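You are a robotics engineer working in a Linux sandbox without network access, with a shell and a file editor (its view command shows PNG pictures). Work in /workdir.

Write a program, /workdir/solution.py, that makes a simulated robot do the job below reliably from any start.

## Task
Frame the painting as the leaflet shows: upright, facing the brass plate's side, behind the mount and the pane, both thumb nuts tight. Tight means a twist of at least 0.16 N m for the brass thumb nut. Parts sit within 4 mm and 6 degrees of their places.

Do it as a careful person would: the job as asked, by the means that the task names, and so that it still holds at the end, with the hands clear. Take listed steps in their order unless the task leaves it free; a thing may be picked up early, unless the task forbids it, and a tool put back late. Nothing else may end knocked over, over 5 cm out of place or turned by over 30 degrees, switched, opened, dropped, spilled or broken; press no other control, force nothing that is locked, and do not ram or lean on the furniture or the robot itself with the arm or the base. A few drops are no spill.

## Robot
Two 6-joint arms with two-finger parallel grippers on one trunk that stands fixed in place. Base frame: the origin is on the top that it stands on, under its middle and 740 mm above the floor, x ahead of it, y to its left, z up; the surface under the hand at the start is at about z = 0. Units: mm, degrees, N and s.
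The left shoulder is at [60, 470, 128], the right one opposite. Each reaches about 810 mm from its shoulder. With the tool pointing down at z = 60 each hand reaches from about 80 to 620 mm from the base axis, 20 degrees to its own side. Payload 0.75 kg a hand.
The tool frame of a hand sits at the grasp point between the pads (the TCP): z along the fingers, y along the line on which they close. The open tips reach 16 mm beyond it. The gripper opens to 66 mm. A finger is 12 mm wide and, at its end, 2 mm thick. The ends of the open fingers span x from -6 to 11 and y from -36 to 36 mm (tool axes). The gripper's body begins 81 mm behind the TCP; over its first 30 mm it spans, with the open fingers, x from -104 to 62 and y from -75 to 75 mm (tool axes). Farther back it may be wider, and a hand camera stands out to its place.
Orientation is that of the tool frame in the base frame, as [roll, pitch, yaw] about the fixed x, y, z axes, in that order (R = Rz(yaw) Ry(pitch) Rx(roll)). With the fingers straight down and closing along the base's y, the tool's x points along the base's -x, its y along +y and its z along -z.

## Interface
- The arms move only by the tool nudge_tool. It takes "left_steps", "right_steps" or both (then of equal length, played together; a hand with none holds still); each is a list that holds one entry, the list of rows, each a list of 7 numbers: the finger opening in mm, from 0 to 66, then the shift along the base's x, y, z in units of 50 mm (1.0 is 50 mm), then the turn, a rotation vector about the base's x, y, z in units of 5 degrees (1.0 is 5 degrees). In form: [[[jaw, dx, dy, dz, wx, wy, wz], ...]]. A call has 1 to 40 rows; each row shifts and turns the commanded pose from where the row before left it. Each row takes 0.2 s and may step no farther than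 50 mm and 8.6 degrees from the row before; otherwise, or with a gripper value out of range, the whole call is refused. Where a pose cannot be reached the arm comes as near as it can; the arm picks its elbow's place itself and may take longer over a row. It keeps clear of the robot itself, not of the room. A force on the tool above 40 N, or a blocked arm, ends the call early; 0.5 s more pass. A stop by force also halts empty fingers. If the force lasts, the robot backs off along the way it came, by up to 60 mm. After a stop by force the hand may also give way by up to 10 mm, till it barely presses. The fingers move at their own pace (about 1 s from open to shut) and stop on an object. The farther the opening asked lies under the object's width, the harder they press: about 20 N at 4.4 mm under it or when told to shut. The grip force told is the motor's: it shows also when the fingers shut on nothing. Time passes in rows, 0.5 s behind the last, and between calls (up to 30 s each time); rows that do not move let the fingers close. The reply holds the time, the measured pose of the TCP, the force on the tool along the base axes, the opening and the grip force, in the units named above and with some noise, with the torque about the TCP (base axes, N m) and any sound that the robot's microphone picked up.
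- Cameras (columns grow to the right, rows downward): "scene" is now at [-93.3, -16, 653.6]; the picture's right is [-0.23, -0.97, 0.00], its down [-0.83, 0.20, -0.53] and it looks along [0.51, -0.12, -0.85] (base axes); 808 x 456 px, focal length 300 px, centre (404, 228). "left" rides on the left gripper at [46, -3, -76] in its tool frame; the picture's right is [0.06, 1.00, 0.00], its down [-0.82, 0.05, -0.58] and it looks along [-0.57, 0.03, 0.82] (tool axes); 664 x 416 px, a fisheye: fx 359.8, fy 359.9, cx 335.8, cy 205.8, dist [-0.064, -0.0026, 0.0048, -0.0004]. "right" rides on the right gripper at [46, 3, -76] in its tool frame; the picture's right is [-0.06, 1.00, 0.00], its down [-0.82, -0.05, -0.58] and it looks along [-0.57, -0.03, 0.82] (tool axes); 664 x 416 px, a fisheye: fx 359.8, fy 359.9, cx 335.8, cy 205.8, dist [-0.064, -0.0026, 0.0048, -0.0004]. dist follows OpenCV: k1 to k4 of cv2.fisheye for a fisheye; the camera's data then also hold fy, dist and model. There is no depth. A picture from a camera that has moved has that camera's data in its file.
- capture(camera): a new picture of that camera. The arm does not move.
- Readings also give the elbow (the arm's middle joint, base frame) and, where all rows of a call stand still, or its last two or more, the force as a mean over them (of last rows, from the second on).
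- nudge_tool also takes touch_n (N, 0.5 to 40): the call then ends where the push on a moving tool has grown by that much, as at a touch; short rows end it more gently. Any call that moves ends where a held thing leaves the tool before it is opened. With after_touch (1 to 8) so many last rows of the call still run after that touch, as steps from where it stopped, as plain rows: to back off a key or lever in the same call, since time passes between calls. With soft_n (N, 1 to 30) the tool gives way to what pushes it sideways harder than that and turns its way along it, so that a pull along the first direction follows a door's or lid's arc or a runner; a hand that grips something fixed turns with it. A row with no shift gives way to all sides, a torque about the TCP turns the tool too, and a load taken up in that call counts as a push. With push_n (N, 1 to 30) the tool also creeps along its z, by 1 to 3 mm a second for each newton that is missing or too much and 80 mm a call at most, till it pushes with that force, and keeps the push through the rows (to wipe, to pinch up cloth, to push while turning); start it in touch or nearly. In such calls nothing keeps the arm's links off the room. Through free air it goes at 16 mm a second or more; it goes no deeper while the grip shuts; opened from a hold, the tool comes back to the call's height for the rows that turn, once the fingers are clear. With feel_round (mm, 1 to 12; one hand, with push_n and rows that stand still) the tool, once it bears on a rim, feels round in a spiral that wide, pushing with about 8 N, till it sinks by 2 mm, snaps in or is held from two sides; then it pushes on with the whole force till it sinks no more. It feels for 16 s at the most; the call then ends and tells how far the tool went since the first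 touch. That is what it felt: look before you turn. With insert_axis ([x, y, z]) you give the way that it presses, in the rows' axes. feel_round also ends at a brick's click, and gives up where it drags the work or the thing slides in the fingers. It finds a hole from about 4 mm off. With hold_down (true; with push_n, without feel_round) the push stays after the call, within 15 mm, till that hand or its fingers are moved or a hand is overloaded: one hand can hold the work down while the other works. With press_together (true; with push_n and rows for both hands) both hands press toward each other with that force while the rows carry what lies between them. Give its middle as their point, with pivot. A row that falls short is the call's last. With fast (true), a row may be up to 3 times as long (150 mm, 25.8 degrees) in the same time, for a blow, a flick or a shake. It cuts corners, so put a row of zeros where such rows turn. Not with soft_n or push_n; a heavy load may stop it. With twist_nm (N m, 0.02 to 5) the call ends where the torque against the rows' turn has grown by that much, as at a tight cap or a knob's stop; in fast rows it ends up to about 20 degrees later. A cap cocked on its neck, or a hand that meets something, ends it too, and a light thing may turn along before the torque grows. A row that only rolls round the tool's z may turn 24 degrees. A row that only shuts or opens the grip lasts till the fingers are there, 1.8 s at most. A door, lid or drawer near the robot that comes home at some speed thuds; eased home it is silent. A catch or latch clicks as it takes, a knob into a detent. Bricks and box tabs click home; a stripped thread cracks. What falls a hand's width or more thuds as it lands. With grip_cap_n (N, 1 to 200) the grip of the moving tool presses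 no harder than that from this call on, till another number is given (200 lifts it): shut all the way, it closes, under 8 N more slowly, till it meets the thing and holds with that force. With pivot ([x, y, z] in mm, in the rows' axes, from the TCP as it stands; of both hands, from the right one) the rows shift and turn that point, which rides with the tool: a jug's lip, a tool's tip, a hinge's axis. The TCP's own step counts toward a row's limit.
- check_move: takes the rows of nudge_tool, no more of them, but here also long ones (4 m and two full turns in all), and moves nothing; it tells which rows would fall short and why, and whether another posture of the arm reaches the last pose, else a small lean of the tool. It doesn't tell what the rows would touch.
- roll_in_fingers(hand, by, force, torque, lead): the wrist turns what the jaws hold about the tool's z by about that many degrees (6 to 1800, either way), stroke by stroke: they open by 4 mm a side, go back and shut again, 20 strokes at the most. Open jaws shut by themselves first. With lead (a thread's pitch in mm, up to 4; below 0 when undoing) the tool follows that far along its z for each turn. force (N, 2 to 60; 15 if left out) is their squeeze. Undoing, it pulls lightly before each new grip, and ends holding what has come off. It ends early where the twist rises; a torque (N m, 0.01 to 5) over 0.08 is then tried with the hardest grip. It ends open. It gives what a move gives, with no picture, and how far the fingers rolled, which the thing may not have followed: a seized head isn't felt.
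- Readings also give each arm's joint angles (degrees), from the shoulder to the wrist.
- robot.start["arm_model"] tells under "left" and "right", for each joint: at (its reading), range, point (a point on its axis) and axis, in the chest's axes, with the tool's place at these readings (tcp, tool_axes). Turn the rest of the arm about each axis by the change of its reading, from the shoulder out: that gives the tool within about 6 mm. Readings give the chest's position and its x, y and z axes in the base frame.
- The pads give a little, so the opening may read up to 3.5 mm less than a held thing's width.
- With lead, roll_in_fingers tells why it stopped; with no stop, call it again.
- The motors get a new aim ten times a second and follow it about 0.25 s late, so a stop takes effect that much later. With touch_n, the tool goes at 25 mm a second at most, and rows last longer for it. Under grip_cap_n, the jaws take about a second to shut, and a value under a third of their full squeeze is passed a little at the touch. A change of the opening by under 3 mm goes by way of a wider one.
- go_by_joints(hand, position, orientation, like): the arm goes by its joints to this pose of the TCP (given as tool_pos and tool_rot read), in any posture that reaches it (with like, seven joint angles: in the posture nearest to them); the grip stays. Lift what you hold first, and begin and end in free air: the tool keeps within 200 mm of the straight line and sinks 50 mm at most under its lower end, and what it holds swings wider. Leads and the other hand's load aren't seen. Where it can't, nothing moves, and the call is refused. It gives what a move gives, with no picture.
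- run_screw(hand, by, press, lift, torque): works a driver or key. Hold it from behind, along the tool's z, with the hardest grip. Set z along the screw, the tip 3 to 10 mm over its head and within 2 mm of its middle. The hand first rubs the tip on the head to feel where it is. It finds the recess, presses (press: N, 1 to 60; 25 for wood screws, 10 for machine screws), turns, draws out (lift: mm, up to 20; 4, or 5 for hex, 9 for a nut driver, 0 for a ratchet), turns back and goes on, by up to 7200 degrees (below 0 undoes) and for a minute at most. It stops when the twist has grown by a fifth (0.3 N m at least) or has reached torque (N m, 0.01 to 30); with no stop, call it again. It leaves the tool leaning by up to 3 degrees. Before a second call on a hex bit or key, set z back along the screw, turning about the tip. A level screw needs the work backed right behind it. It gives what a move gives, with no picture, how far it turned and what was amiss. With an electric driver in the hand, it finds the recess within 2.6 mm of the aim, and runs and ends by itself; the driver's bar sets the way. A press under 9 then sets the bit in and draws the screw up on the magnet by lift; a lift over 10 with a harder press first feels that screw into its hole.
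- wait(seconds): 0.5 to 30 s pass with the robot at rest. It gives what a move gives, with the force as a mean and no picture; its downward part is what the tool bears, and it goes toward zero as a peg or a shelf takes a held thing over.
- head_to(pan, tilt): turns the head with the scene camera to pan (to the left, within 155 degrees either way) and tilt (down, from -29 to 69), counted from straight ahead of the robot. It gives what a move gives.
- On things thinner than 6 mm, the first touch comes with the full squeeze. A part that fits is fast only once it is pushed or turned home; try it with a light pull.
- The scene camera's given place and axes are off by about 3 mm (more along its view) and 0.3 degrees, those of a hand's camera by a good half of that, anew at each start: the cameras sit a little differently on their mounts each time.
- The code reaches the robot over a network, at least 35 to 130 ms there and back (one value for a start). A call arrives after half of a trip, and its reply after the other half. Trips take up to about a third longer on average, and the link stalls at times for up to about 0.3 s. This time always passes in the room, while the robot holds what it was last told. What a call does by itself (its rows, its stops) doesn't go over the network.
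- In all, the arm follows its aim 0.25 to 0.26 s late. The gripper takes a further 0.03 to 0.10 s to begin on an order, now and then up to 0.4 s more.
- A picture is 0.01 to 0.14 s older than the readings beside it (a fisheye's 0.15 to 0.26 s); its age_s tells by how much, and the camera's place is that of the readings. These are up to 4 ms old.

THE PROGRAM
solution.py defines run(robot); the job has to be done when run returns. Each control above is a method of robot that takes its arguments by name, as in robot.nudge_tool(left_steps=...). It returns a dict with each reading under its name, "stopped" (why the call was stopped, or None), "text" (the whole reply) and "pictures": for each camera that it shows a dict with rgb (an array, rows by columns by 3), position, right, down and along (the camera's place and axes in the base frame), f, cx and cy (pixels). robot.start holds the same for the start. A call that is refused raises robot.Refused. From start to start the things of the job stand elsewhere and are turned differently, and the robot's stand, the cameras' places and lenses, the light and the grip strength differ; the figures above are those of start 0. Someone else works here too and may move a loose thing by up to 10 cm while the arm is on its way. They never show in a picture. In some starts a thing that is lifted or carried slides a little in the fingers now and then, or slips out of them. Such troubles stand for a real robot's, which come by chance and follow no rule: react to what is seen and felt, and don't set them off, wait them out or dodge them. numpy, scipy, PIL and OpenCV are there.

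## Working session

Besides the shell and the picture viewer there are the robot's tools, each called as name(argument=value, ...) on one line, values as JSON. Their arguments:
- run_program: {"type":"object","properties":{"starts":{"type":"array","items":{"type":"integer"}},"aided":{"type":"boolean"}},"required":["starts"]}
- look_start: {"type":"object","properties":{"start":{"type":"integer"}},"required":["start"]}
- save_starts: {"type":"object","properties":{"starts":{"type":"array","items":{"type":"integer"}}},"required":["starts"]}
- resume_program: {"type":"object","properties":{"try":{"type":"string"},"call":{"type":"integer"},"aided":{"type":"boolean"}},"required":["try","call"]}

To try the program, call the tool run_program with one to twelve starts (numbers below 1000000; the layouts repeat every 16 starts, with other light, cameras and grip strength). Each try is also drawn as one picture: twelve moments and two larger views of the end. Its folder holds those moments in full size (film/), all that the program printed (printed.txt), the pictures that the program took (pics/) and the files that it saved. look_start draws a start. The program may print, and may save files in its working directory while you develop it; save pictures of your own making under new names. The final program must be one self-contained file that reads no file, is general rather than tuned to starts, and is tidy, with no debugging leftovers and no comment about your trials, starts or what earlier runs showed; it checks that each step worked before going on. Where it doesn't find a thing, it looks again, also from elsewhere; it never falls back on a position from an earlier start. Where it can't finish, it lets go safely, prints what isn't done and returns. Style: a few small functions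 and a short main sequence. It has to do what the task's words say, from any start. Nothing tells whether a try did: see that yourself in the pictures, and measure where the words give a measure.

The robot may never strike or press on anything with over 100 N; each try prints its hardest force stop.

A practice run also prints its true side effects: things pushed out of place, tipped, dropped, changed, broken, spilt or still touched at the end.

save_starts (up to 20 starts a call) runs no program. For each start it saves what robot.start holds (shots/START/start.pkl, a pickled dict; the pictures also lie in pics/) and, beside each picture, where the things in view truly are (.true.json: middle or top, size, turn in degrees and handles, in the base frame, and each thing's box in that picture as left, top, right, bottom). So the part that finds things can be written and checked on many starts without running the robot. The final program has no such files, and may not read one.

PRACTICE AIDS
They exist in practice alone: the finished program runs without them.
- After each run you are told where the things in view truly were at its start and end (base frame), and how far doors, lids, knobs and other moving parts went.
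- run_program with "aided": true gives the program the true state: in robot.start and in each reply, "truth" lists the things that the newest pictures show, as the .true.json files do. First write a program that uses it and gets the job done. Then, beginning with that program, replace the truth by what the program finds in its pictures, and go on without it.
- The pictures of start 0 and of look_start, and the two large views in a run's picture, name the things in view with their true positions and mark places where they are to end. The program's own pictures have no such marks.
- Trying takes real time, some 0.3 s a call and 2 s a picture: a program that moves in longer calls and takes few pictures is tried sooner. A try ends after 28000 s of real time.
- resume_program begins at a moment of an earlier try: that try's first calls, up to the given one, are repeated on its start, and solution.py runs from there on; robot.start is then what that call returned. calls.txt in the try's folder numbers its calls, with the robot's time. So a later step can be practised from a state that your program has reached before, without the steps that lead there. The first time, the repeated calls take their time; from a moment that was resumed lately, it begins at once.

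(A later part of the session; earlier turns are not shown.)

View /tmp/m339.png

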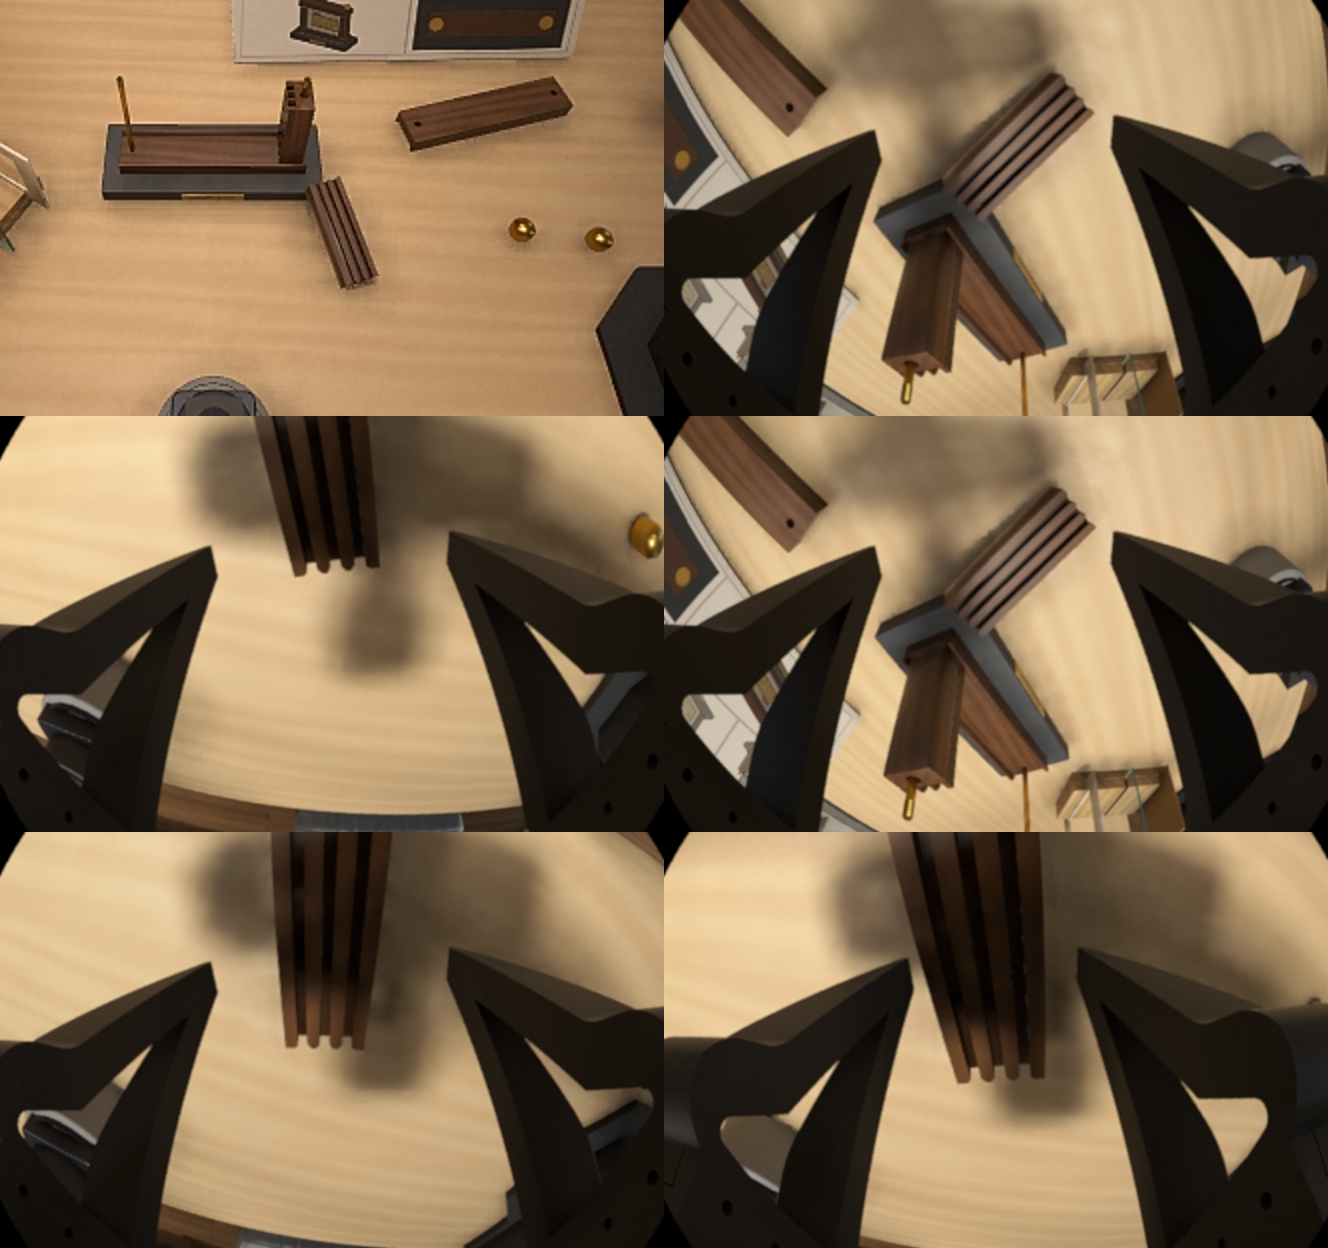

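```bash
cd /workdir && cat src/d_world.py && sed -n 115,200p src/b_vision.py && sed -n 277,369p src/b_vision.py
```

```text
# ---------------------------------------------------------------- the workplace
# Doubts are given as sigmas of a shift along and a turn about x, y and z.

JUST_FOUND = (20, 20, 0.3, 0.1, 0.1, 15)
SHOVED = (10, 10, 0, 0, 0, 12)
NUDGED = (2, 2, 0, 0, 0, 1)
IN_GUIDES = (0.7, 1.2, 0.3, 0.3, 0.7, 1.2)
GOOD_FIT = 0.4


class World:
    """The robot and the things, and all ways to look at them."""

    def __init__(self, robot):
        self.link, self.belief = Link(robot), Belief()
        self.head = Head(self.link, self.belief)
        self.arms = [Arm(name, self.link, self.belief) for name in ("left", "right")]
        self.things, self.frame_seen = [], False
        self.plinth = self.add("plinth", plinth_shape())
        self.leaflet = self.add("leaflet", leaflet_shape())
        self.block = self.add("block", block_shape())
        self.sheets = [self.add(kind, sheet_shape(kind)) for kind in ("painting", "mount", "pane")]
        self.rail = self.add("top rail", rail_shape())
        self.sides = [self.add("side", side_shape()) for _ in range(2)]
        self.nuts = [self.add("thumb nut", nut_shape()) for _ in range(2)]
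        self.slots = {sheet: shift(slot * SLOT_PITCH, 0, SLOT_FLOOR) for sheet, slot in zip(self.sheets, (-1, 1, 0))}
        for sheet in self.sheets:
            sheet.parent, sheet.place = self.block, self.slots[sheet]
            self.belief.reset(sheet.part, IN_GUIDES)

    def add(self, name, shape):
        self.things.append(Thing(name, shape, self.belief))
        return self.things[-1]

    def known(self, without=()):
        return [thing for thing in self.things if thing.known and thing not in without]

    def body(self, without=None):
        """The robot's own boxes."""
        fixed = [(np.eye(4), TRUNK)] + [(arm.shoulder, ARM_FOOT) for arm in self.arms]
        return fixed + [group for arm in self.arms if arm is not without for group in arm.bulk()]

    def screens(self, view, without):
        return Boxes([(thing.pose(), thing.shape.boxes) for thing in self.known(without)] + self.body(view.camera))

    @staticmethod
    def in_view(view, thing):
        return lambda: inverse(view.camera.eye()) @ thing.pose(), np.r_[view.camera.eye_parts(), thing.parts()]

    def fit(self, view, thing):
        """Fit the thing in the view, as near to where it is believed as the belief demands."""
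        pose, parts = self.in_view(view, thing)
        doubt = self.belief.doubt(pose, parts) + np.diag([0.1] * 3 + [0.02] * 3)
        return Fit(view, thing.shape, pose(), doubt, self.screens(view, [thing])).solve()

    def accept(self, view, thing, fit):
        self.belief.update(*self.in_view(view, thing), fit.pose, fit.rows, fit.misses)

    def observe(self, view, thing):
        """Correct the belief by the thing if the view shows it, and tell how well it fits."""
        fit = self.fit(view, thing)
        if fit.quality > GOOD_FIT:
            self.accept(view, thing, fit)
        return fit.quality

    def track(self, views, thing, slack, carrier=None):
        """Tell whether the views show the thing.

        It has moved within the slack, or its carrier has, if that fits them clearly better.
        """
        edge_on = [view for view in views if thing in self.sheets and thing.parent is view.camera]
        telling = [view for view in views if view not in edge_on]
        before, outcomes = (self.belief.mean, self.belief.cov), []
        for first, moved in [(0, False)] + [(k, True) for k in range(len(telling))]:
            self.belief.mean, self.belief.cov = map(np.copy, before)
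            self.belief.blur((carrier or thing).part, slack * moved)
            fits = [self.observe(view, thing) for view in telling[first:] + telling[:first] + edge_on]
            score = np.maximum(np.subtract(fits, 0.04 * moved), GOOD_FIT).sum() - 0.01 * moved
            outcomes.append((score, max(fits[:len(telling)], default=0), self.belief.mean, self.belief.cov))
        _, best, self.belief.mean, self.belief.cov = max(outcomes, key=first_item)
        return best > GOOD_FIT

    def look(self, cameras, without=None):
        """Take a picture with each camera, and correct the belief by the frame and the parts that stand about."""
        views = [camera.view() for camera in cameras]
        mark = self.rail if without in self.nuts and self.rail.parent is self.plinth else self.plinth
        self.frame_seen = mark.known and self.track(views, mark, spread(self.plinth.pose(), NUDGED), self.plinth)
        for view, thing in product(views, self.known([without, mark, self.leaflet, self.block] + self.nuts)):
            self.observe(view, thing)
        return views

    def confirm(self, views, thing):
        """Tell whether the views show the thing's edges, and the first its colours, about where it is believed."""
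        return self.track(views, thing, spread(thing.pose(), SHOVED)) and has_its_colours(views[0], thing)

    def search(self, view, thing, guesses=None, votes=None):
        """Look for the thing at the guesses, or else all over the table. One that was seen before may have fallen.

        The votes gather, from view to view, what speaks for each of the guesses.
        """
        riders = [other for other in self.things if other.parent is thing]
        shape = thing.shape
        if thing is self.block:
            shape = joined([(np.eye(4), shape)] + [(rider.place, rider.shape) for rider in riders])
        taken = [(other.pose(), other.shape.hull) for other in self.known([thing] + riders)]
        ground = view.free if thing is self.leaflet else bare_table(view, Boxes(taken + self.body(view.camera)))
        screens, eye = self.screens(view, [thing] + riders), view.camera.eye()
        rests = shape.rests[:1] if thing.last_foot is None else shape.rests
        trust = 1 if guesses else 0.3  # among guesses all over the table, a groove may pass for a bore
        guesses = guesses or [guess for rest in rests for guess in colour_guesses(view, shape, rest, ground, 14)]
        votes, found = Counter() if votes is None else votes, []
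        for number, guess in enumerate(guesses):
            doubt = spread(guess, (5, 5, 0.5, 0.1, 0.1, 6))
            doubt += self.belief.doubt(lambda: inverse(view.camera.eye()) @ guess, view.camera.eye_parts())
            fit = Fit(view, shape, inverse(eye) @ guess, doubt, screens).solve(400)
            pose = eye @ fit.pose
            bore = min(bore_score(view, shape, pose), trust)
            score = fit.quality + (colour_score(view, shape, pose, ground)[0] + bore) / 2
            votes[number] += score
            if fit.quality > 0.25 and score > 0.6 + oddness(thing, pose):
                found.append((votes[number] - oddness(thing, pose), fit))
        _, best = max(found, key=first_item, default=(0, None))
        if best:
            thing.put(np.matmul(*shape.resting(eye @ best.pose)), JUST_FOUND)
            self.accept(view, thing, best)
        return best

    def identify(self, view, thing, votes=None, first_yaw=None):
        """From close by, make out which way a thing faces and which way up it lies."""
        spot, rest = thing.shape.resting(thing.pose())
        if first_yaw is not None:  # votes need the same guesses in all views
            spot = shift(*spot[:3, 3]) @ turn("z", first_yaw)
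        rests = thing.shape.rests if thing.shape.flips else [rest]
        guesses = [spot @ turn("z", yaw) @ rest for rest in rests for yaw in thing.shape.headings(rest, 15)]
        return self.search(view, thing, guesses, votes)

    def survey(self, camera):
        """Forget the loose things that the camera should see and does not, then search for all that are missing."""
        view = camera.view()
        bases = [sheet.parent for sheet in self.sheets]
        loose = [thing for thing in self.things
                 if thing in bases or thing.shape.tints and thing.parent is None and thing not in self.sheets]
        for thing in loose:
            if thing.known and self.fit(view, thing).share > 0.6 and not self.confirm([view], thing):
                thing.forget()
        for thing in loose:
            if not thing.known:
                self.search(view, thing)


def has_its_colours(view, thing):
    return not thing.shape.tints or colour_score(view, thing.shape, thing.pose(), view.free)[0] > -0.3


def oddness(thing, pose):
    """How much speaks against a pose: things mostly stand, and one that topples keeps its foot where it was."""
    if is_upright(pose):
        return 0.0
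    middle = apply(pose, thing.shape.middle())
    return 0.1 + 0.002 * (norm(pose[:2, 3] - thing.last_foot) - norm(middle[:2] - thing.last_foot))


class Fit:
    """A shape's pose in one view, found from a guess (in camera axes) and that guess's covariance."""

    def __init__(self, view, shape, guess, covariance, screens):
        self.view = view.rims if shape.glass else view
        self.shape, self.guess, self.screens = shape, guess, screens
        self.root = np.linalg.cholesky(covariance + 1e-6 * np.eye(6))
        self.bulk = Boxes([(np.eye(4), shape.boxes)])
        self.eye = view.camera.eye()
        self.pose, self.quality, self.rows, self.misses = guess, 0.0, None, None
        *self.expected, self.share = self.edges(guess)

    def edges(self, pose):
        """The visible edge points: pixels, normals, darker sides, motion with the pose, and their share of all."""
        view, eye = self.view, inverse(pose)[:3, 3]
        samples = self.shape.samples(eye, norm(eye) / view.focal[0])
        at, along, face, other_face = np.moveaxis(samples[~self.bulk.hide(samples[:, 0], eye, -0.2)], 1, 0)
        pixels = view.project(apply(pose, at))

        def motion(way):
            return (view.project(apply(pose, at + 0.02 * way)) - pixels) / 0.02

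        normals = motion(along)[:, ::-1] * (-1, 1)
        normals /= norm(normals, axis=1, keepdims=True) + 1e-9
        a, b = (motion(face) * normals).sum(1), (motion(other_face) * normals).sum(1)
        distinct = (a * b >= 0) | (np.minimum(abs(a), abs(b)) > 3)
        keep = distinct & (view.read(view.free, pixels) > 0)
        keep &= ~self.screens.hide(apply(self.eye @ pose, at), self.eye[:3, 3], 0.5)
        darker = np.sign(a) * (a * b > 0) * self.shape.dark
        ways = list(np.eye(3)) + [np.cross(np.radians(axis), at) for axis in np.eye(3)]
        flow = np.stack([motion(way) for way in ways], -1)
        return pixels[keep], normals[keep], darker[keep], flow[keep], keep.sum() / max(distinct.sum(), 1)

    def candidates(self, draws):
        """Poses worth refining, from a random search that narrows from coarse to fine."""
        pixels, normals, darker, flow = self.expected
        if len(pixels) < 8:
            return []
        every = slice(None, None, 1 + len(pixels) // 110)
        pixels, normals, darker, flow = pixels[every], normals[every], darker[every], flow[every] @ self.root
        across = np.einsum("ni,nij->nj", normals, flow)
        _, reach, axes = np.linalg.svd(across / np.sqrt(len(across)), full_matrices=False)
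        if reach[0] < 0.8:
            return [self.guess]
        random = np.random.default_rng(0)
        best = np.zeros((1, 6))
        for level, step in ((0 if reach[0] > 4 else 1, 1e3), (1, 3.0), (1, 1.5), (2, 0.8)):
            noise = random.normal(size=(draws, 6)) * np.minimum(step / (reach + 1e-9), 1.2 if step > 9 else 0.4) @ axes
            tries = np.vstack([best, best[random.integers(len(best), size=draws)] + noise])
            slopes = self.view.read(self.view.slopes[level], pixels + np.moveaxis(flow @ tries.T, -1, 0))
            slope = slopes[..., :3] * normals[:, :1] + slopes[..., 3:] * normals[:, 1:]
            size = norm(slope, axis=-1)
            score = (size / (size + 0.12) * np.where(slope.sum(-1) * darker > 0, 0.5, 1)).mean(1)
            ranked = tries[np.argsort(0.003 * (tries ** 2).sum(1) - score)[:200]]
            best = spaced(ranked, ranked @ axes.T * reach, 1.5, 8)
        return [self.guess] + [self.guess @ twist(self.root @ x) for x in best[:2]]

    def refine(self, pose):
        prior = np.linalg.inv(self.root)
        for spread in (2.2, 1.6, 1.2, 1.0, 1.0):
            pixels, normals, darker, flow, _ = self.edges(pose)
            if len(pixels) < 8:
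                return
            offsets, strength = self.view.nearest_edges(pixels, normals, darker, spread)
            across = np.einsum("ni,nij->nj", normals, flow)
            drift, misses = prior @ untwist(inverse(self.guess) @ pose), offsets
            for _ in range(3):
                weights = strength / np.hypot(0.5 * spread, misses) / np.sqrt(1 + len(pixels) / 60)
                step = np.linalg.lstsq(np.vstack([across * weights[:, None], prior]),
                                       np.r_[offsets * weights, -drift], rcond=None)[0]
                misses = offsets - across @ step
            pose = pose @ twist(step)
        hits = np.clip(strength / 0.5, 0, 1) ** 2 * np.exp(-0.5 * (misses / 0.7) ** 2)
        quality = hits.sum() / (max(len(hits), len(self.expected[0])) + 4) - 0.004 * norm(drift) ** 2
        if quality > self.quality:
            self.pose, self.quality = pose, quality
            basis, self.rows = np.linalg.qr(across * weights[:, None])
            self.misses = basis.T @ (misses * weights)

    def solve(self, draws=700):
        for pose in self.candidates(draws):
            self.refine(pose)
        return self


def spaced(items, places, gap, count):
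class Belief:
    """A Kalman filter over all small corrections: of the arms, the cameras and the things."""

    def __init__(self):
        self.mean, self.cov = np.zeros(0), np.zeros((0, 0))

    def add(self, sigma):
        part = np.arange(len(self.mean), len(self.mean) + len(sigma))
        self.mean = np.r_[self.mean, np.zeros(len(sigma))]
        self.cov = block_diag(self.cov, np.diag(np.square(sigma)))
        return part

    def reset(self, part, sigma):
        self.mean[part] = self.cov[part] = self.cov[:, part] = 0
        self.cov[part, part] = np.square(sigma)

    def blur(self, part, covariance):
        self.cov[np.ix_(part, part)] += covariance

    def slope(self, pose, parts):
        """How the result of pose() moves, in its own axes, with each of the named corrections."""
        back, slope = inverse(pose()), np.zeros((6, len(self.mean)))
        for k in np.unique(parts):
            self.mean[k] += 1e-3
            D = back @ pose()
            self.mean[k] -= 1e-3
            slope[:, k] = np.r_[D[:3, 3], np.degrees([D[2, 1], D[0, 2], D[1, 0]])] / 1e-3
        return slope

    def doubt(self, pose, parts):
        slope = self.slope(pose, parts)
        return slope @ self.cov @ slope.T

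    def update(self, pose, parts, seen, rows, misses=0.0):
        """Take in that rows times the twist from seen to pose() equals misses, with unit noise."""
        before = self.mean.copy()
        noise = np.eye(len(rows)) + rows @ rows.T * 0.1 ** 2
        for _ in range(3):
            H = rows @ self.slope(pose, parts)
            gain = np.linalg.solve(H @ self.cov @ H.T + noise, H @ self.cov).T
            news = misses - rows @ untwist(inverse(seen) @ pose()) + H @ (self.mean - before)
            self.mean = before + gain @ news
        kept = np.eye(len(before)) - gain @ H
        self.cov = kept @ self.cov @ kept.T + gain @ noise @ gain.T


class Thing:
    """A part whose pose is known relative to its parent: the table (None), an arm or another thing."""

    def __init__(self, name, shape, belief):
        self.name, self.shape, self.belief = name, shape, belief
        self.part = belief.add(np.ones(6))
        self.parent = self.place = self.grip = self.last_foot = None
        self.strayed = False

    def forget(self):
        self.parent = self.place = self.grip = None
        self.strayed = True

    @property
    def known(self):
        return self.place is not None and (not isinstance(self.parent, Thing) or self.parent.known)

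    def pose(self):
        local = self.place @ twist(self.belief.mean[self.part])
        return self.parent.pose() @ local if self.parent else local

    def middle(self):
        return apply(self.pose(), self.shape.middle())

    def on_table(self):
        spot, rest = self.shape.resting(self.pose())
        return spot @ rest

    def parts(self):
        return np.r_[self.part, self.parent.parts()] if self.parent else self.part

    def put(self, pose, sigma, parent=None, axes=None):
        """Believe it at the pose; the sigmas count along the given axes, by default the base's."""
        self.parent, self.place = parent, inverse(parent.pose()) @ pose if parent else pose
        self.last_foot = pose[:2, 3]
        self.belief.reset(self.part, np.zeros(6))
        self.belief.blur(self.part, spread(pose, sigma, axes))


def spread(pose, sigma, axes=None):
    """The covariance in a pose's own axes of shifts along, and turns about, other axes."""
    T = inverse(pose) @ (shift(*pose[:3, 3]) if axes is None else axes)
    R = T[:3, :3]
    carry = np.block([[R, np.radians(np.cross(T[:3, 3], R.T).T)], [np.zeros((3, 3)), R]])
    return carry @ np.diag(np.square(sigma)) @ carry.T
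```

```bash
cd /workdir && sed -n 1,146p src/f_job.py && sed -n 228,242p src/f_job.py && sed -n 296,469p src/f_job.py
```

```text
# ---------------------------------------------------------------- handling a part

SLIDE = (4, 0.1, 4, 0.2, 5, 0.2)  # how a part may slide between the pads, in tool axes
CREEP = (0.25, 0.05, 0.25, 0.15, 0.3, 0.15)
SETTLED = (1, 1, 5, 1, 1, 3)
ON_ROD = (0.3, 0.3, 1, 0.1, 0.1, 0.1)
STANDOFF, BITE = 8.0, 7.0  # a part is lined up so far above its guides, and first let in by so much
SNUG, TIGHT = 0.1, 0.18  # N m


class Seat:
    """A place on a base, the parts that may fill it, and how far above it they enter their guides."""

    def __init__(self, name, parts, base, place, entry, turns=(0,), outward=0.0):
        self.name, self.parts, self.base, self.place, self.entry = name, parts, base, place, entry
        self.turns, self.outward = turns, outward
        self.hover = entry + min(22, entry + 3)
        self.done = False

    def poses(self):
        return [self.base.pose() @ self.place() @ turn("z", angle) for angle in self.turns]

    def gaps(self, thing):
        """For each of the poses, how far the thing's lower end is beside its place there, and above it."""
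        if not self.base.known:
            return [(np.inf, np.inf)]
        tips = thing.shape.tips
        gaps = [apply(thing.pose(), tips) - apply(pose, tips) for pose in self.poses()]
        return [(norm(gap[:, :2], axis=1).max(), gap[:, 2].max()) for gap in gaps]

    def gap(self, thing):
        return min(self.gaps(thing))

    def holds(self, thing):
        aside, height = self.gap(thing)
        return aside < 3.8 and -6 < height < 2.6 and lean(thing.pose()) < 4

    def has(self, thing):
        return thing.parent is self.base and self.gap(thing)[0] < 30

    def free_parts(self):
        """The part that is at this seat already, or else the loose ones that stand, or else the fallen ones."""
        known = [part for part in self.parts if part.known]
        loose = [part for part in known if part.parent is not self.base]
        return list(filter(self.has, known)) or [part for part in loose if is_upright(part.pose())] or loose


def in_hand(thing, sigma):
    if thing.shape.dome is not None:
        sigma = np.minimum(sigma, (9, 9, 9, 0.2, 0.2, 0.2))
    return spread(thing.pose(), sigma, thing.parent.pose() @ shift(*PAD))


def tool_for(thing, pose):
    """The tool's pose at which the held thing has the pose."""
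    return pose @ inverse(thing.pose()) @ thing.parent.pose()


def tips_of(thing):
    return apply(inverse(thing.parent.pose()) @ thing.pose(), thing.shape.tips)


def is_held(thing):
    return max(thing.grip.width - 4.5, 0.4) < thing.parent.opening() < thing.grip.width + 2


def watch(world, thing, cameras):
    """See how the thing lies in the fingers. Returns the views."""
    if not is_held(thing):
        raise Trouble(f"the fingers do not hold the {thing.name}")
    world.belief.blur(thing.part, in_hand(thing, CREEP))
    views = world.look(cameras, thing)
    if not (world.track(views, thing, in_hand(thing, SLIDE))
            or world.track(world.look({*cameras, world.head}, thing), thing, 9 * in_hand(thing, SLIDE))):
        raise Trouble(f"the {thing.name} is not seen in the fingers")
    return views


def glance(world, thing):
    with suppress(Trouble):  # unseen, it is taken to lie in the fingers as it did
        watch(world, thing, [thing.parent, world.head])


def inspect(world, arm, thing, closely):
    """See with the hand's camera that the thing is still there, and how exactly it stands."""
    before, views = thing.pose(), world.look([arm, world.head] if thing.parent else [arm], thing)
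    if thing.parent:
        seen = world.track(views, thing.parent, spread(thing.parent.pose(), SHOVED))
        world.track(views, thing, spread(before, IN_GUIDES, before))
    elif closely and thing.shape.bores and is_upright(before):
        seen = world.identify(views[0], thing) or world.search(views[0], thing)
    else:
        seen = world.confirm(views, thing)
    if not seen and not thing.parent:
        thing.forget()
    if not seen or abs(untwist(inverse(before) @ thing.pose())).max() > 25:
        raise Trouble(f"the {thing.name} is not where it was")


def clasp(arm, thing, grip, pose):
    """Believe the thing between the pads, as near to the pose as they allow."""
    x, _, z, _, pitch, _ = untwist(inverse(arm.pose()) @ pose @ grip.pose)
    held = arm.pose() @ twist((x, 0, z, 0, pitch, 0)) @ inverse(grip.pose)
    thing.put(held, (0.8, 0.4, 0.8, 0.7, 1, 0.7), arm, arm.pose() @ shift(*PAD))
    thing.grip = grip


def pick(world, arm, thing, grip, rise):
    arm.jaw = 66
    travel(world, arm, thing.pose() @ grip.pose @ shift(z=-BACK_OFF))
    inspect(world, arm, thing, True)
    arm.jaw = grip.opening
    arm.glide(thing.pose() @ grip.pose @ shift(z=-34), 10)
    inspect(world, arm, thing, False)
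    arm.glide(thing.pose() @ grip.pose @ shift(z=-1))
    arm.settle(thing.pose() @ grip.pose, [PAD], 1)
    if arm.miss(thing.pose() @ grip.pose, [PAD]) > 4:
        raise Trouble(f"the {arm.name} hand does not get to the {thing.name}")
    arm.set_jaw(0)
    clasp(arm, thing, grip, thing.pose())
    if is_held(thing):
        arm.glide(shift(z=rise) @ arm.pose())
    watch(world, thing, [arm, world.head])


def draw_back(arm, poses):
    """Go straight to the first of the poses that the arm reaches."""
    arm.glide(next((pose for pose in poses if leeway(arm.solve(pose)) > -3), poses[-1]), 8)


def let_go(arm, opening):
    arm.set_jaw(opening)
    draw_back(arm, [arm.pose() @ shift(z=-back) for back in (42, 34, 28, 22, 16)])


def put_down(world, thing, place):
    arm = thing.parent
    travel(world, arm, tool_for(thing, shift(z=35) @ place))
    glance(world, thing)
    arm.glide(tool_for(thing, shift(z=6) @ place))
    arm.settle(tool_for(thing, shift(z=5) @ place), tips_of(thing), 1.5)
    arm.glide(tool_for(thing, shift(z=-1) @ thing.on_table()))
    thing.put(thing.on_table(), (2, 2, 0.3, 0.1, 0.1, 3))
    let_go(arm, thing.grip.opening)


    let_go(arm, 7 if thing in world.sheets else thing.grip.opening)
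    seat.done = is_seen(world, thing, cameras) and seat.holds(thing)


def look_again(world, thing, seat):
    """See from both sides whether a part sits in its seat after all, and forget it if it is not there."""
    seen = False
    for arm, other in (world.arms, world.arms[::-1]):
        seen |= is_seen(world, thing, post_watcher(world, arm, seat) + [world.head])
        tuck(world, other)
    seat.done = seen and seat.holds(thing) and thing not in world.nuts
    if not seen:
        thing.forget()


def carry(world, seat):
    """Take a part and bring it to the seat, or to a place on the table from where it can be brought there."""
    plans = [(*Planner(world, part).choose(seat), part) for part in seat.free_parts()]
    cost, arm, grip, where, thing = min(plans, key=first_item)
    if cost == np.inf:
        raise Trouble(f"no arm can bring the {thing.name} to its place")
    grip.cost += 1  # this stays if the grip leads to trouble
    pick(world, arm, thing, grip, way_out(thing, seat))
    if np.ndim(where):
        put_down(world, thing, where)
    else:
        insert(world, thing, seat, where)
    grip.cost -= 1


def way_out(thing, seat):
    """How far the thing has to rise to come free."""
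    return max((seat.poses()[0] - thing.pose())[2, 3] + seat.hover, 0) if seat.gap(thing)[0] < 30 else 35


def free_place(world, thing, hold):
    """A pose on the table to which the arm can bring the thing, if the tool has the pose `hold` in its frame."""
    planner = Planner(world, thing)
    planner.ways = [(thing.parent, Grip(hold, thing.grip.width, thing.grip.opening, 0))]
    for rest in thing.shape.rests:
        places = planner.free_places(rest)
        for *_, number in planner.options(places):
            return places[number]
    raise Trouble("the table has no free place")


def set_aside(world, thing):
    glance(world, thing)
    put_down(world, thing, free_place(world, thing, tool_for(thing, np.eye(4))))


def slot_of(world, sheet):
    return Seat("slot", [sheet], world.block, lambda: world.slots[sheet], 30 - SLOT_FLOOR)


def put_back(world, sheet):
    if not world.block.known:
        raise Missing("the block is not to be found")
    insert(world, sheet, slot_of(world, sheet), 0)


def grip_sheet_afresh(world, sheet):
    """Press a held sheet's lower edge flat on the table, and take it again as it stands between the fingers."""
    arm, pads = sheet.parent, apply(tool_for(sheet, np.eye(4)), PAD)
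    hold = shift(*pads - apply(sheet.grip.pose, PAD)) @ sheet.grip.pose
    tool = free_place(world, sheet, hold) @ hold
    travel(world, arm, shift(z=40) @ tool)
    arm.glide(shift(z=-6) @ tool, 3)
    standing = level(arm.pose() @ inverse(hold) @ shift(z=pads[2]))
    arm.set_jaw(8)
    arm.glide(standing @ sheet.grip.pose)
    arm.set_jaw(0)
    clasp(arm, sheet, sheet.grip, standing)
    arm.glide(shift(z=35) @ arm.pose())


def lose(world, thing, seat):
    """The thing has left the fingers: expect it in the guides below it, if there are any."""
    for guides in (seat, slot_of(world, thing)) if thing in world.sheets else (seat,):
        gaps = guides.gaps(thing)
        if min(gaps)[0] < (15 if thing in world.sheets else 5):
            return thing.put(guides.poses()[gaps.index(min(gaps))], IN_GUIDES, guides.base)
    thing.forget()


def free_hands(world, seat, deal_with_sheet):
    """After a mishap: lift out what is still held and, unless it is a sheet, set it aside. Let go of all else."""
    for arm, thing in product(world.arms, world.things):
        if thing.parent is arm and is_held(thing):
            draw_back(arm, [shift(z=max(way_out(thing, seat) - less, 0)) @ arm.pose() for less in (0, 7, 14, 21)])
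            tuck(world, world.arms[arm is world.arms[0]])
            (deal_with_sheet if thing in world.sheets else set_aside)(world, thing)
        elif thing.parent is arm:
            lose(world, thing, seat)
    for arm in world.arms:
        if arm.jaw == 0 and all(sheet.parent is not arm for sheet in world.sheets):
            let_go(arm, arm.opening() + 12)


def fill(world, seat):
    """One go at getting a part into the seat. Tells whether it sits there."""
    free_hands(world, seat, grip_sheet_afresh)
    if not look_around(world, lambda: world.plinth.known and seat.free_parts()):
        raise Missing("the part is not to be found")
    for part in seat.free_parts():
        if seat.has(part):
            look_again(world, part, seat)
        elif not is_upright(part.pose()) or part.strayed and part.shape.flips:
            look_at_fallen(world, part)
    for part in seat.free_parts()[:1]:
        if part.parent in world.arms:
            insert(world, part, seat, 0)
        elif part in world.nuts and seat.has(part):
            go_on_with_nut(world, part, seat)
        elif not seat.done:
            carry(world, seat)
    return seat.done


# ---------------------------------------------------------------- the job

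def between_sides(world, groove):
    """The place on the plinth of a sheet that runs in the same groove of both sides, as they stand."""
    back = inverse(world.plinth.pose())
    places = sorted((back @ side.pose() for side in world.sides), key=lambda place: place[1, 3])
    right, left = [apply(place, (-8.5, s * groove * GROOVE_PITCH, SIDE_HEIGHT)) for place, s in zip(places, (1, -1))]
    x, y, _ = left - right
    return shift(*(left + right)[:2] / 2, BED) @ turn("z", degrees(atan2(-x, y)))


def seats(world):
    """The leaflet's steps, in its order. Both nuts are gone over again, as the frame may settle under them."""
    def fixed(y, z, yaw=0):
        return lambda: shift(0, y, z) @ turn("z", yaw)

    plinth, ends, top = world.plinth, (("right", -1), ("left", 1)), BED + SIDE_HEIGHT
    roof = top - LIP + RAIL_HEIGHT
    return ([Seat(f"{name} side", world.sides, plinth, fixed(s * ROD_Y, BED, s * 90), ROD_TOP - BED, outward=1.2)
             for name, s in ends]
            + [Seat(sheet.name, [sheet], plinth, partial(between_sides, world, groove), SIDE_HEIGHT)
               for sheet, groove in zip(world.sheets, (1, 0, -1))]
            + [Seat("top rail", [world.rail], plinth, fixed(0, top - LIP), ROD_TOP - top, (0, 180))]
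            + [Seat(f"{name} {step}", world.nuts, plinth, fixed(s * ROD_Y, roof), ROD_TOP - roof, range(0, 360, 60))
               for step in ("thumb nut", "thumb nut's last turn") for name, s in ends])


def get_ready(world):
    if not world.plinth.known:
        clear_view(world)
    if not look_around(world, lambda: world.plinth.known):
        raise Missing("the plinth is not to be found")
    for arm in world.arms:
        calibrate(world, arm)
        tuck(world, arm)
    return True


def stand_clear(world, seat, put_away):
    free_hands(world, seat, put_away)
    for arm in world.arms:
        tuck(world, arm)
    return True


def persist(tries, name, step, *arguments):
    """Repeat the step till it tells that it is done."""
    for _ in range(tries):
        try:
            if step(*arguments):
                return True
        except Trouble as trouble:
            print(f"{name}: {trouble}")
            if isinstance(trouble, Missing):
                break
    return False


def run(robot):
    world = World(robot)
    steps = seats(world)
    seat = steps[0]
    if persist(3, "getting ready", get_ready, world):
        for seat in steps:
            if not persist(16, seat.name, fill, world, seat):
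                break
    for put_away in (put_back, set_aside):
        persist(2, "standing clear", stand_clear, world, seat, put_away)
    undone = [seat.name for seat in steps if not seat.done]
    print(f"Not done: {', '.join(undone)}." if undone else "The painting is framed.")
```

```bash
cd /workdir && sed -n 1,100p src/a_shapes.py && sed -n 195,222p src/a_shapes.py && sed -n 289,320p src/a_shapes.py && sed -n 347,382p src/a_shapes.py && sed -n 88,246p src/e_motion.py; ls dev
```

```text
"""Assemble the box frame: sides, painting, mount, pane, top rail and two thumb nuts.

Models of the parts are fitted to the edges in the pictures. One Kalman filter holds the poses
of all things together with the errors of the arms and cameras. Lengths are mm, angles degrees.
"""
from collections import Counter
from contextlib import suppress
from copy import copy
from functools import cached_property, partial
from itertools import islice, product
from math import acos, atan2, cos, degrees, hypot, radians, sin
from operator import itemgetter

import cv2
import numpy as np
from scipy.linalg import block_diag
from scipy.spatial.transform import Rotation
from scipy.special import expit

norm = np.linalg.norm
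first_item = itemgetter(0)


class Trouble(Exception):
    """A step did not work out; it may be tried again."""


class Missing(Trouble):
    """A thing is nowhere to be seen, so that trying again is of no use."""


# ---------------------------------------------------------------- poses (4 x 4 matrices)

def shift(x=0.0, y=0.0, z=0.0):
    T = np.eye(4)
    T[:3, 3] = x, y, z
    return T


def turn(axis, angle):
    i, j = {"x": (1, 2), "y": (2, 0), "z": (0, 1)}[axis]
    T = np.eye(4)
    T[i, i] = T[j, j] = cos(radians(angle))
    T[j, i] = sin(radians(angle))
    T[i, j] = -T[j, i]
    return T


def inverse(T):
    U = np.eye(4)
    U[:3, :3] = T[:3, :3].T
    U[:3, 3] = -T[:3, 3] @ T[:3, :3]
    return U


def apply(T, points):
    return np.asarray(points, float) @ T[:3, :3].T + T[:3, 3]


def twist(x):
    """The pose for a shift and a rotation vector."""
    T = shift(*x[:3])
    T[:3, :3] = cv2.Rodrigues(np.radians(np.asarray(x[3:], float)))[0]
    return T


def untwist(T):
    return np.r_[T[:3, 3], Rotation.from_matrix(T[:3, :3]).as_rotvec(degrees=True)]


def lean(T):
    """The angle between a pose's z axis and the vertical."""
    return degrees(acos(min(1.0, abs(T[2, 2]))))


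def is_upright(T):
    return T[2, 2] > 0.7


def yaw_of(T):
    return degrees(atan2(T[1, 0], T[0, 0]))


def level(T):
    """The pose set upright on the table."""
    return shift(*T[:2, 3]) @ turn("z", yaw_of(T))


def grid(*axes):
    return np.array(list(product(*axes)), float)


def rings(profile, count):
    """Points round the z axis, one ring for each radius and height."""
    angles = np.arange(count) * 2 * np.pi / count
    return np.array([[(radius * cos(a), radius * sin(a), z) for a in angles] for radius, z in profile])


DOWN = turn("y", 180)

    def grip(self, point, width, opening, headings, tilts, cost=0.0, axes=np.eye(4)):
        for heading, tilt in product(headings, sorted({s * tilt % 360 for tilt in tilts for s in (1, -1)})):
            pose = shift(*point) @ axes @ turn("z", heading) @ turn("y", -tilt) @ DOWN @ shift(*-PAD)
            self.grips.append(Grip(pose, width, opening, cost))

    def middle(self):
        return np.mean(self.hull[0], 0)

    def may_fall(self, *attitudes):
        """Besides upright it may rest in these attitudes; each rest has its middle over the origin."""
        points = self.skin if self.dome is None else self.dome
        poses = [T @ shift(*-self.middle()) for T in (np.eye(4), *attitudes)]
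        self.rests = [shift(z=-apply(T, points)[:, 2].min()) @ T for T in poses]

    @property
    def flips(self):
        """Whether it may lie upside down, which shows only from close by."""
        return any(rest[2, 2] < -0.9 for rest in self.rests)

    def resting(self, pose):
        """The spot on the table and the rest that together come nearest to the pose."""
        rest = max(self.rests, key=lambda rest: rest[2, :3] @ pose[2, :3])
        return level(pose @ inverse(rest)), rest

    def headings(self, rest, step):
        """The turns about the vertical that make a difference in the rest."""
        return [0] if self.dome is not None and lean(rest) < 45 else range(0, 360, step)

def side_shape():
    top = SIDE_HEIGHT
    ribs = [(-17, -11.6), (-7.2, -2.2), (2.2, 7.2), (11.6, 17)]
    shape = Shape([((-8.5, -17, 0), (8.5, 17, top))] + [((-16.5, a, 0), (-8.5, b, top - 3)) for a, b in ribs]
                  + [((-16.5, s * 14, 0), (-8.5, s * 17, top)) for s in (1, -1)],
                  [((-16.5, -17, 0), (8.5, 17, top))])
    for z, along in ((0, (0, 0, top)), (top, (0, 0, -top))):
        shape.line((8.5, -17, z), (8.5, 17, z), 9, (-17, 0, 0), along)
        shape.circle(np.array([0, 0, z]), 3.9, 10)
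        for s in (1, -1):
            shape.line((-16.5, s * 17, z), (8.5, s * 17, z), 7, (0, -s * 34, 0), along)
            shape.line((-16.5, s * 14, z), (-16.5, s * 17, z), 1, (25, 0, 0), along)
            shape.line((-16.5, s * 3.7, z), (-16.5, s * 5.7, z), 1, (25, 0, 0), along)
        for y in (-GROOVE_PITCH, 0, GROOVE_PITCH):
            shape.line((-8.5, y - 2, z), (-8.5, y + 2, z), 1, (17, 0, 0), along)
    for s in (1, -1):
        shape.line((8.5, s * 17, 0), (8.5, s * 17, top), 12, (-25, 0, 0), (0, -s * 34, 0))
        shape.line((-16.5, s * 17, 0), (-16.5, s * 17, top), 12, (25, 0, 0), (0, -s * 34, 0))
        for y, rib in ((2.2, 5), (7.2, -5), (11.6, 5.4)):
            shape.line((-16.5, s * y, 0), (-16.5, s * y, top), 4, (0, s * rib, 0), (0, -s * rib, 0))
    shape.tints = [("walnut", grid((-14, -4, 6), (-14, 0, 14), (3, 27, 52, 77, 101)))]
    shape.grip((-3, 0, top - 19), 34, 58, (0, 180), TILTS)
    shape.grip((-4, 0, top - 19), 25, 50, (90, 270), (0, 15), cost=4)
    for width, headings in ((34, (0, 180)), (25, (90, 270))):
        shape.grip((-4, 0, top - 32), width, width + 24, headings, (55, 65, 75, 90), cost=2)
        for z in (20, top / 2, top - 20):
            shape.grip((-4, 0, z), width, width + 12, headings, (90, 110), cost=3)
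    shape.bores = [(shift(z=top), 3.9)]
    shape.may_fall(*(turn(axis, angle) for axis in "xy" for angle in (90, -90)))
    return shape


def rail_shape():
    top = RAIL_HEIGHT
    lips = [((s * 20, -99, 0), (s * 22, 99, LIP + 1)) for s in (1, -1)]
    shape = Shape([((-22, -99, LIP), (22, 99, top))] + lips, [((-22, -99, 0), (22, 99, top))])
    for s in (1, -1):
        shape.line((s * 22, -99, top), (s * 22, 99, top), 24, (-s * 44, 0, 0), (0, 0, -top))
        shape.line((s * 22, -99, 0), (s * 22, 99, 0), 18, (-s * 44, 0, 0), (0, 0, top))
        shape.line((-22, s * 99, top), (22, s * 99, top), 9, (0, -s * 99, 0), (0, 0, LIP - top))
        shape.line((-18, s * 99, LIP), (18, s * 99, LIP), 6, (0, -s * 99, 0), (0, 0, top - LIP))
        for t, z in ((1, top), (-1, LIP)):
            shape.circle(np.array([0, s * ROD_Y, z]), 3.5, 8)
            shape.line((s * 22, t * 99, 0), (s * 22, t * 99, top), 3, (-s * 44, 0, 0), (0, -t * 99, 0))
            shape.line((s * 20, t * 99, 0), (s * 22, t * 99, 0), 1, (0, 0, top), (0, -t * 99, 0))
    shape.tints = [("walnut", grid((-19, 0, 19), np.linspace(-96, 96, 7), (3, 19)))]
    shape.grip((0, 0, 12.5), 44, 66, (90, 270), TILTS)
    shape.grip((0, 0, 10.5), 44, 66, (90, 270), (144, 152, 165, 180), cost=2)
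    shape.grip((-13, 0, top / 2), top, 46, (90, 270), (0, 20, 36), cost=2, axes=turn("y", -90))
    shape.tips = grid([0], (-ROD_Y, ROD_Y), [LIP])
    shape.may_fall(turn("x", 90), turn("y", 90), DOWN)
    return shape


def nut_shape():
    shape = Shape([((-6, -6, 3), (6, 6, 17)), ((-11, -11, 0), (11, 11, 1))],
                  [((-12, -12, 0), (12, 12, NUT_HEIGHT))], dark=False)
    shape.circle(np.zeros(3), 3.7, 14)
    shape.circle(np.zeros(3), 9.6, 18)
    shape.dome = np.vstack(rings([(9.7, 0), (11.8, 5.3), (11.8, 15.4), (8.8, 19.5), (5, NUT_HEIGHT)], 48))
    shape.tints = [("brass", np.vstack([grid((-6, 6), (-6, 6), (6, 14)), grid([0], (-8, 8), [10])]))]
    shape.grip((0, 0, 9), 24, 48, range(0, 360, 30), (0, 20, 160, 180))
    shape.grip((0, 0, 10), 24, 48, (0, 180), (38, 52, 70, 90, 110, 128, 142), cost=2)
    shape.bores = [(DOWN, 3.7)]
    shape.may_fall(turn("y", 90), turn("y", 125), DOWN)
    return shape


        arm.drive([raised(arm, q, 290, 0), raised(arm, q, 305, 500)])
        tuck(world, arm)


def go_and_face(world, arm, target, stances):
    """Point the hand's camera at the target from the first stance that is free and within reach."""
    room = Room(world, arm)
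    for stance in stances:
        pose = arm.viewpoint(target, *stance)
        q = arm.solve(pose)
        if leeway(q) > 3 and room.clearance(q) > 45:
            arm.jaw = 66
            travel(world, arm, pose)
            return True
    return False


def calibrate(world, arm):
    """Learn the errors of an arm and its camera from its fingers and from views of the plinth."""
    seen = 0
    for number, (tilt, roll) in enumerate(((10, 0), (35, -70), (5, 80), (45, 10), (20, 40), (20, -40))):
        stances = [(distance, tilt + more, roll) for distance in (290, 340) for more in (0, 10, 20, 30)]
        if seen == 4 or not go_and_face(world, arm, apply(world.plinth.pose(), (0, 0, 45)), stances):
            continue
        if number == 0:
            fingers = Thing("fingers", fingers_shape(arm.opening()), world.belief)
            fingers.put(arm.pose(), (0.4, 0.3, 0.7, 0.3, 0.3, 0.3), arm, arm.pose())
            world.observe(View(world.link.picture(arm.name), arm), fingers)
        view = arm.view()
        fit = world.fit(view, world.plinth)
        if fit.quality > 0.6:
            world.accept(view, world.plinth, fit)
            seen += 1
    if seen < 3:
        raise Trouble(f"the {arm.name} hand's camera does not find the plinth")


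def look_around(world, found):
    """Survey the table with the head's camera, and from ever more places with the hands', until found()."""
    for arm in world.arms:
        tuck(world, arm)
    for pan, tilt in ((0, 55), (-20, 62), (20, 62), (0, 55)):
        world.link.call("head_to", pan=pan, tilt=tilt)
        world.survey(world.head)
        if pan == 0 and found():
            return True
    stances = [(distance, tilt, roll) for roll in (0, 90, -90) for distance in (380, 440) for tilt in (-15, 0, 20)]
    for arm, ys in zip(world.arms[::-1], ((-420, -220, -30), (30, 220, 420))):
        for y, x in product(ys, (190, 400)):
            if not found() and go_and_face(world, arm, np.array([x, y, 0]), stances):
                world.survey(arm)
        tuck(world, arm)
    return found()


def look_at_fallen(world, thing):
    """See how a thing lies that may have fallen: from above or, if it may have flipped, from three sides."""
    arm, flips, votes = world.arms[int(thing.middle()[1] < 0)], thing.shape.flips, Counter()
    yaw = yaw_of(thing.shape.resting(thing.pose())[0])
    distances = (175, 220, 270) if thing in world.nuts else (260, 300, 350)
    rounds = [product((250, 310), (0, 20), (0, 90, -90))]
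    if flips:
        rounds = [product(distances, (25, 12, 0), [0], np.add(swing, (0, 20, -20))) for swing in (55, -55, 0)]
    for stances in rounds:
        if go_and_face(world, arm, thing.middle(), stances):
            view, = world.look([arm], thing)
            if not (flips and world.identify(view, thing, votes, yaw)):
                world.search(view, thing)
    thing.strayed = not is_upright(thing.pose())
    tuck(world, arm)


# ---------------------------------------------------------------- choosing an arm and a grip

def feasible(options, most=None):
    """The first so many options whose cost, their first item, is finite; the cheapest comes first."""
    return sorted(islice((option for option in options if option[0] < np.inf), most), key=first_item)


def comes_from_above(tool):
    """Whether the fingers close level at the pose, and the hand's body stays off the table."""
    return tool[2, 2] < 0.1 and abs(tool[2, 1]) < 0.2 and apply(tool, HAND_CORNERS)[:, 2].min() > 8


class Planner:
    """Chooses how a thing is to be taken, and a place to set it down if one grip does not serve."""

    def __init__(self, world, thing):
        self.world, self.thing = world, thing
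        self.rooms = {arm: Room(world, arm, [thing]) for arm in world.arms}
        grips = [grip for grip in thing.shape.grips if comes_from_above(thing.pose() @ grip.pose)]
        self.ways = list(product(world.arms, grips))

    def cost(self, arm, grip, pose, rise=35, back=BACK_OFF, with_room=True):
        """The cost of holding the thing at the pose, of lifting it from there and of backing off."""
        tool = pose @ grip.pose
        if not comes_from_above(tool):
            return np.inf
        joints = []
        for place in (shift(z=rise) @ tool, tool, tool @ shift(z=-back)):
            joints.append(arm.solve(place))
            if leeway(joints[-1]) < 1:
                return np.inf
        strain = 5 / (min(map(leeway, joints)) + 2) + max(55 - joints[1][2], 0) / 25 + (lean(tool) / 50) ** 2
        free = 30
        if with_room:
            free = min(self.rooms[arm].clearance(q, grip.opening) for q in joints)
            strain += max(25 - min(body_gap(q, grip.opening) for q in joints[1:]), 0) / 10
        return grip.cost / 2 + strain + (10 / free) ** 2 if free > 1.5 else np.inf

    def options(self, poses, *moves):
        """For each way to hold the thing: its cost at the best of the poses, the arm, the grip, the pose's number."""
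        found = []
        for arm, grip in self.ways:
            rough = feasible((self.cost(arm, grip, pose, *moves, with_room=False), k) for k, pose in enumerate(poses))
            found += feasible(((self.cost(arm, grip, poses[k], *moves), arm, grip, k) for _, k in rough), 12)[:1]
        return feasible(found)

    def options_at(self, seat):
        """The options for letting the thing into the seat. A nut can be turned only with the tool upright."""
        low, most = min(seat.entry, 30), 1 if self.thing in self.world.nuts else 40
        found = self.options([shift(z=low) @ pose for pose in seat.poses()], seat.hover - low, 15)
        return [option for option in found if lean(option[2].pose) < most]

    def free_places(self, rest):
        """Poses on the table where the thing would rest well clear of all else."""
        points = np.vstack([room.points for room in self.rooms.values()])[::3] * (1, 1, 0)
        spots = grid(range(130, 460, 40), range(-340, 261, 40))
        poses = [shift(x, y) @ turn("z", yaw) @ rest for x, y in spots for yaw in range(0, 360, 30)
                 if norm(points[:, :2] - (x, y), axis=1).min() > 55]
        return [pose for pose in poses if Boxes([(pose, self.thing.shape.hull)]).distance(points) > 35]

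    def choose(self, seat):
        """Returns the cost, the arm, the grip, and either the number of the seat's pose or a pose on the table."""
        pose, rests = self.thing.pose(), self.thing.shape.rests
        takes = self.options([pose])
        if is_upright(pose):
            gives = self.options_at(seat)
        else:  # one grip turns it by a quarter at the most, about the line on which the fingers close
            at_once = lean(pose) > 75 and any(abs(grip.pose[2, 1]) < 0.1 for _, _, grip, _ in takes)
            places = self.free_places(rests[0] if at_once else rests[1])[::5]
            gives = [(cost, arm, grip, places[number]) for cost, arm, grip, number in self.options(places)]
        plans = [(a + b, arm, grip, goal) for a, arm, grip, _ in takes for b, other_arm, other_grip, goal in gives
                 if arm is other_arm and grip is other_grip]
        if takes and gives and min(map(first_item, plans), default=np.inf) > takes[0][0] + gives[0][0] + 4:
            plans += self.by_way_of_the_table(takes, gives)
        return min(plans, key=first_item, default=(np.inf, None, None, None))

    def by_way_of_the_table(self, takes, gives):
        def plan(place, with_room):
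            first, second = [min(((cost + self.cost(arm, grip, place, with_room=with_room), arm, grip)
                                  for cost, arm, grip, _ in ends), key=first_item) for ends in (takes[:6], gives[:6])]
            return 2.5 + first[0] + second[0], first[1], first[2], place

        _, rest = self.thing.shape.resting(self.thing.pose())
        rough = feasible(plan(place, False) for place in self.free_places(rest))
        return feasible((plan(place, True) for *_, place in rough), 25)


build.sh
cal1.pkl
cal1.py
cal2.py
cal3.py
clean.py
col.py
ctx.sh
dims.py
e1.py
e2.py
ed.py
explib.py
explib2.py
fing.py
harness.py
jl.py
kin.py
lag.py
lag2.py
lag3.py
lag4.py
lag5.py
lag6.py
lag7.py
lag8.py
lag9.py
mont.py
nutfit.py
nz.py
off.py
resume.py
scan.py
show.py
solution_041.py
src_013
src_015
src_026
src_031
src_035
src_037
src_040
src_041
t.py
t_318.py
t_318b.py
t_block.py
t_bore.py
t_drift.py
t_dry.py
t_enter.py
t_fall.py
t_fallr.py
t_ident.py
t_leaf.py
t_loop.py
t_nutfit.py
t_nutfit2.py
t_nutid.py
t_nutplan.py
t_nutside.py
t_p2.py
t_pane.py
t_plan.py
t_rail.py
t_sag.py
t_step.py
t_survey.py
t_tint.py
t_x.py
t_y.py
t_yaw.py
tf.py
tn.sh
tr.sh
vis0.py
x_audit.py
x_noise.py
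x_notight.py
x_nut.py
x_park.py
x_res.py
x_sides.py
x_state.py
x_stick.py
x_torque.py
```

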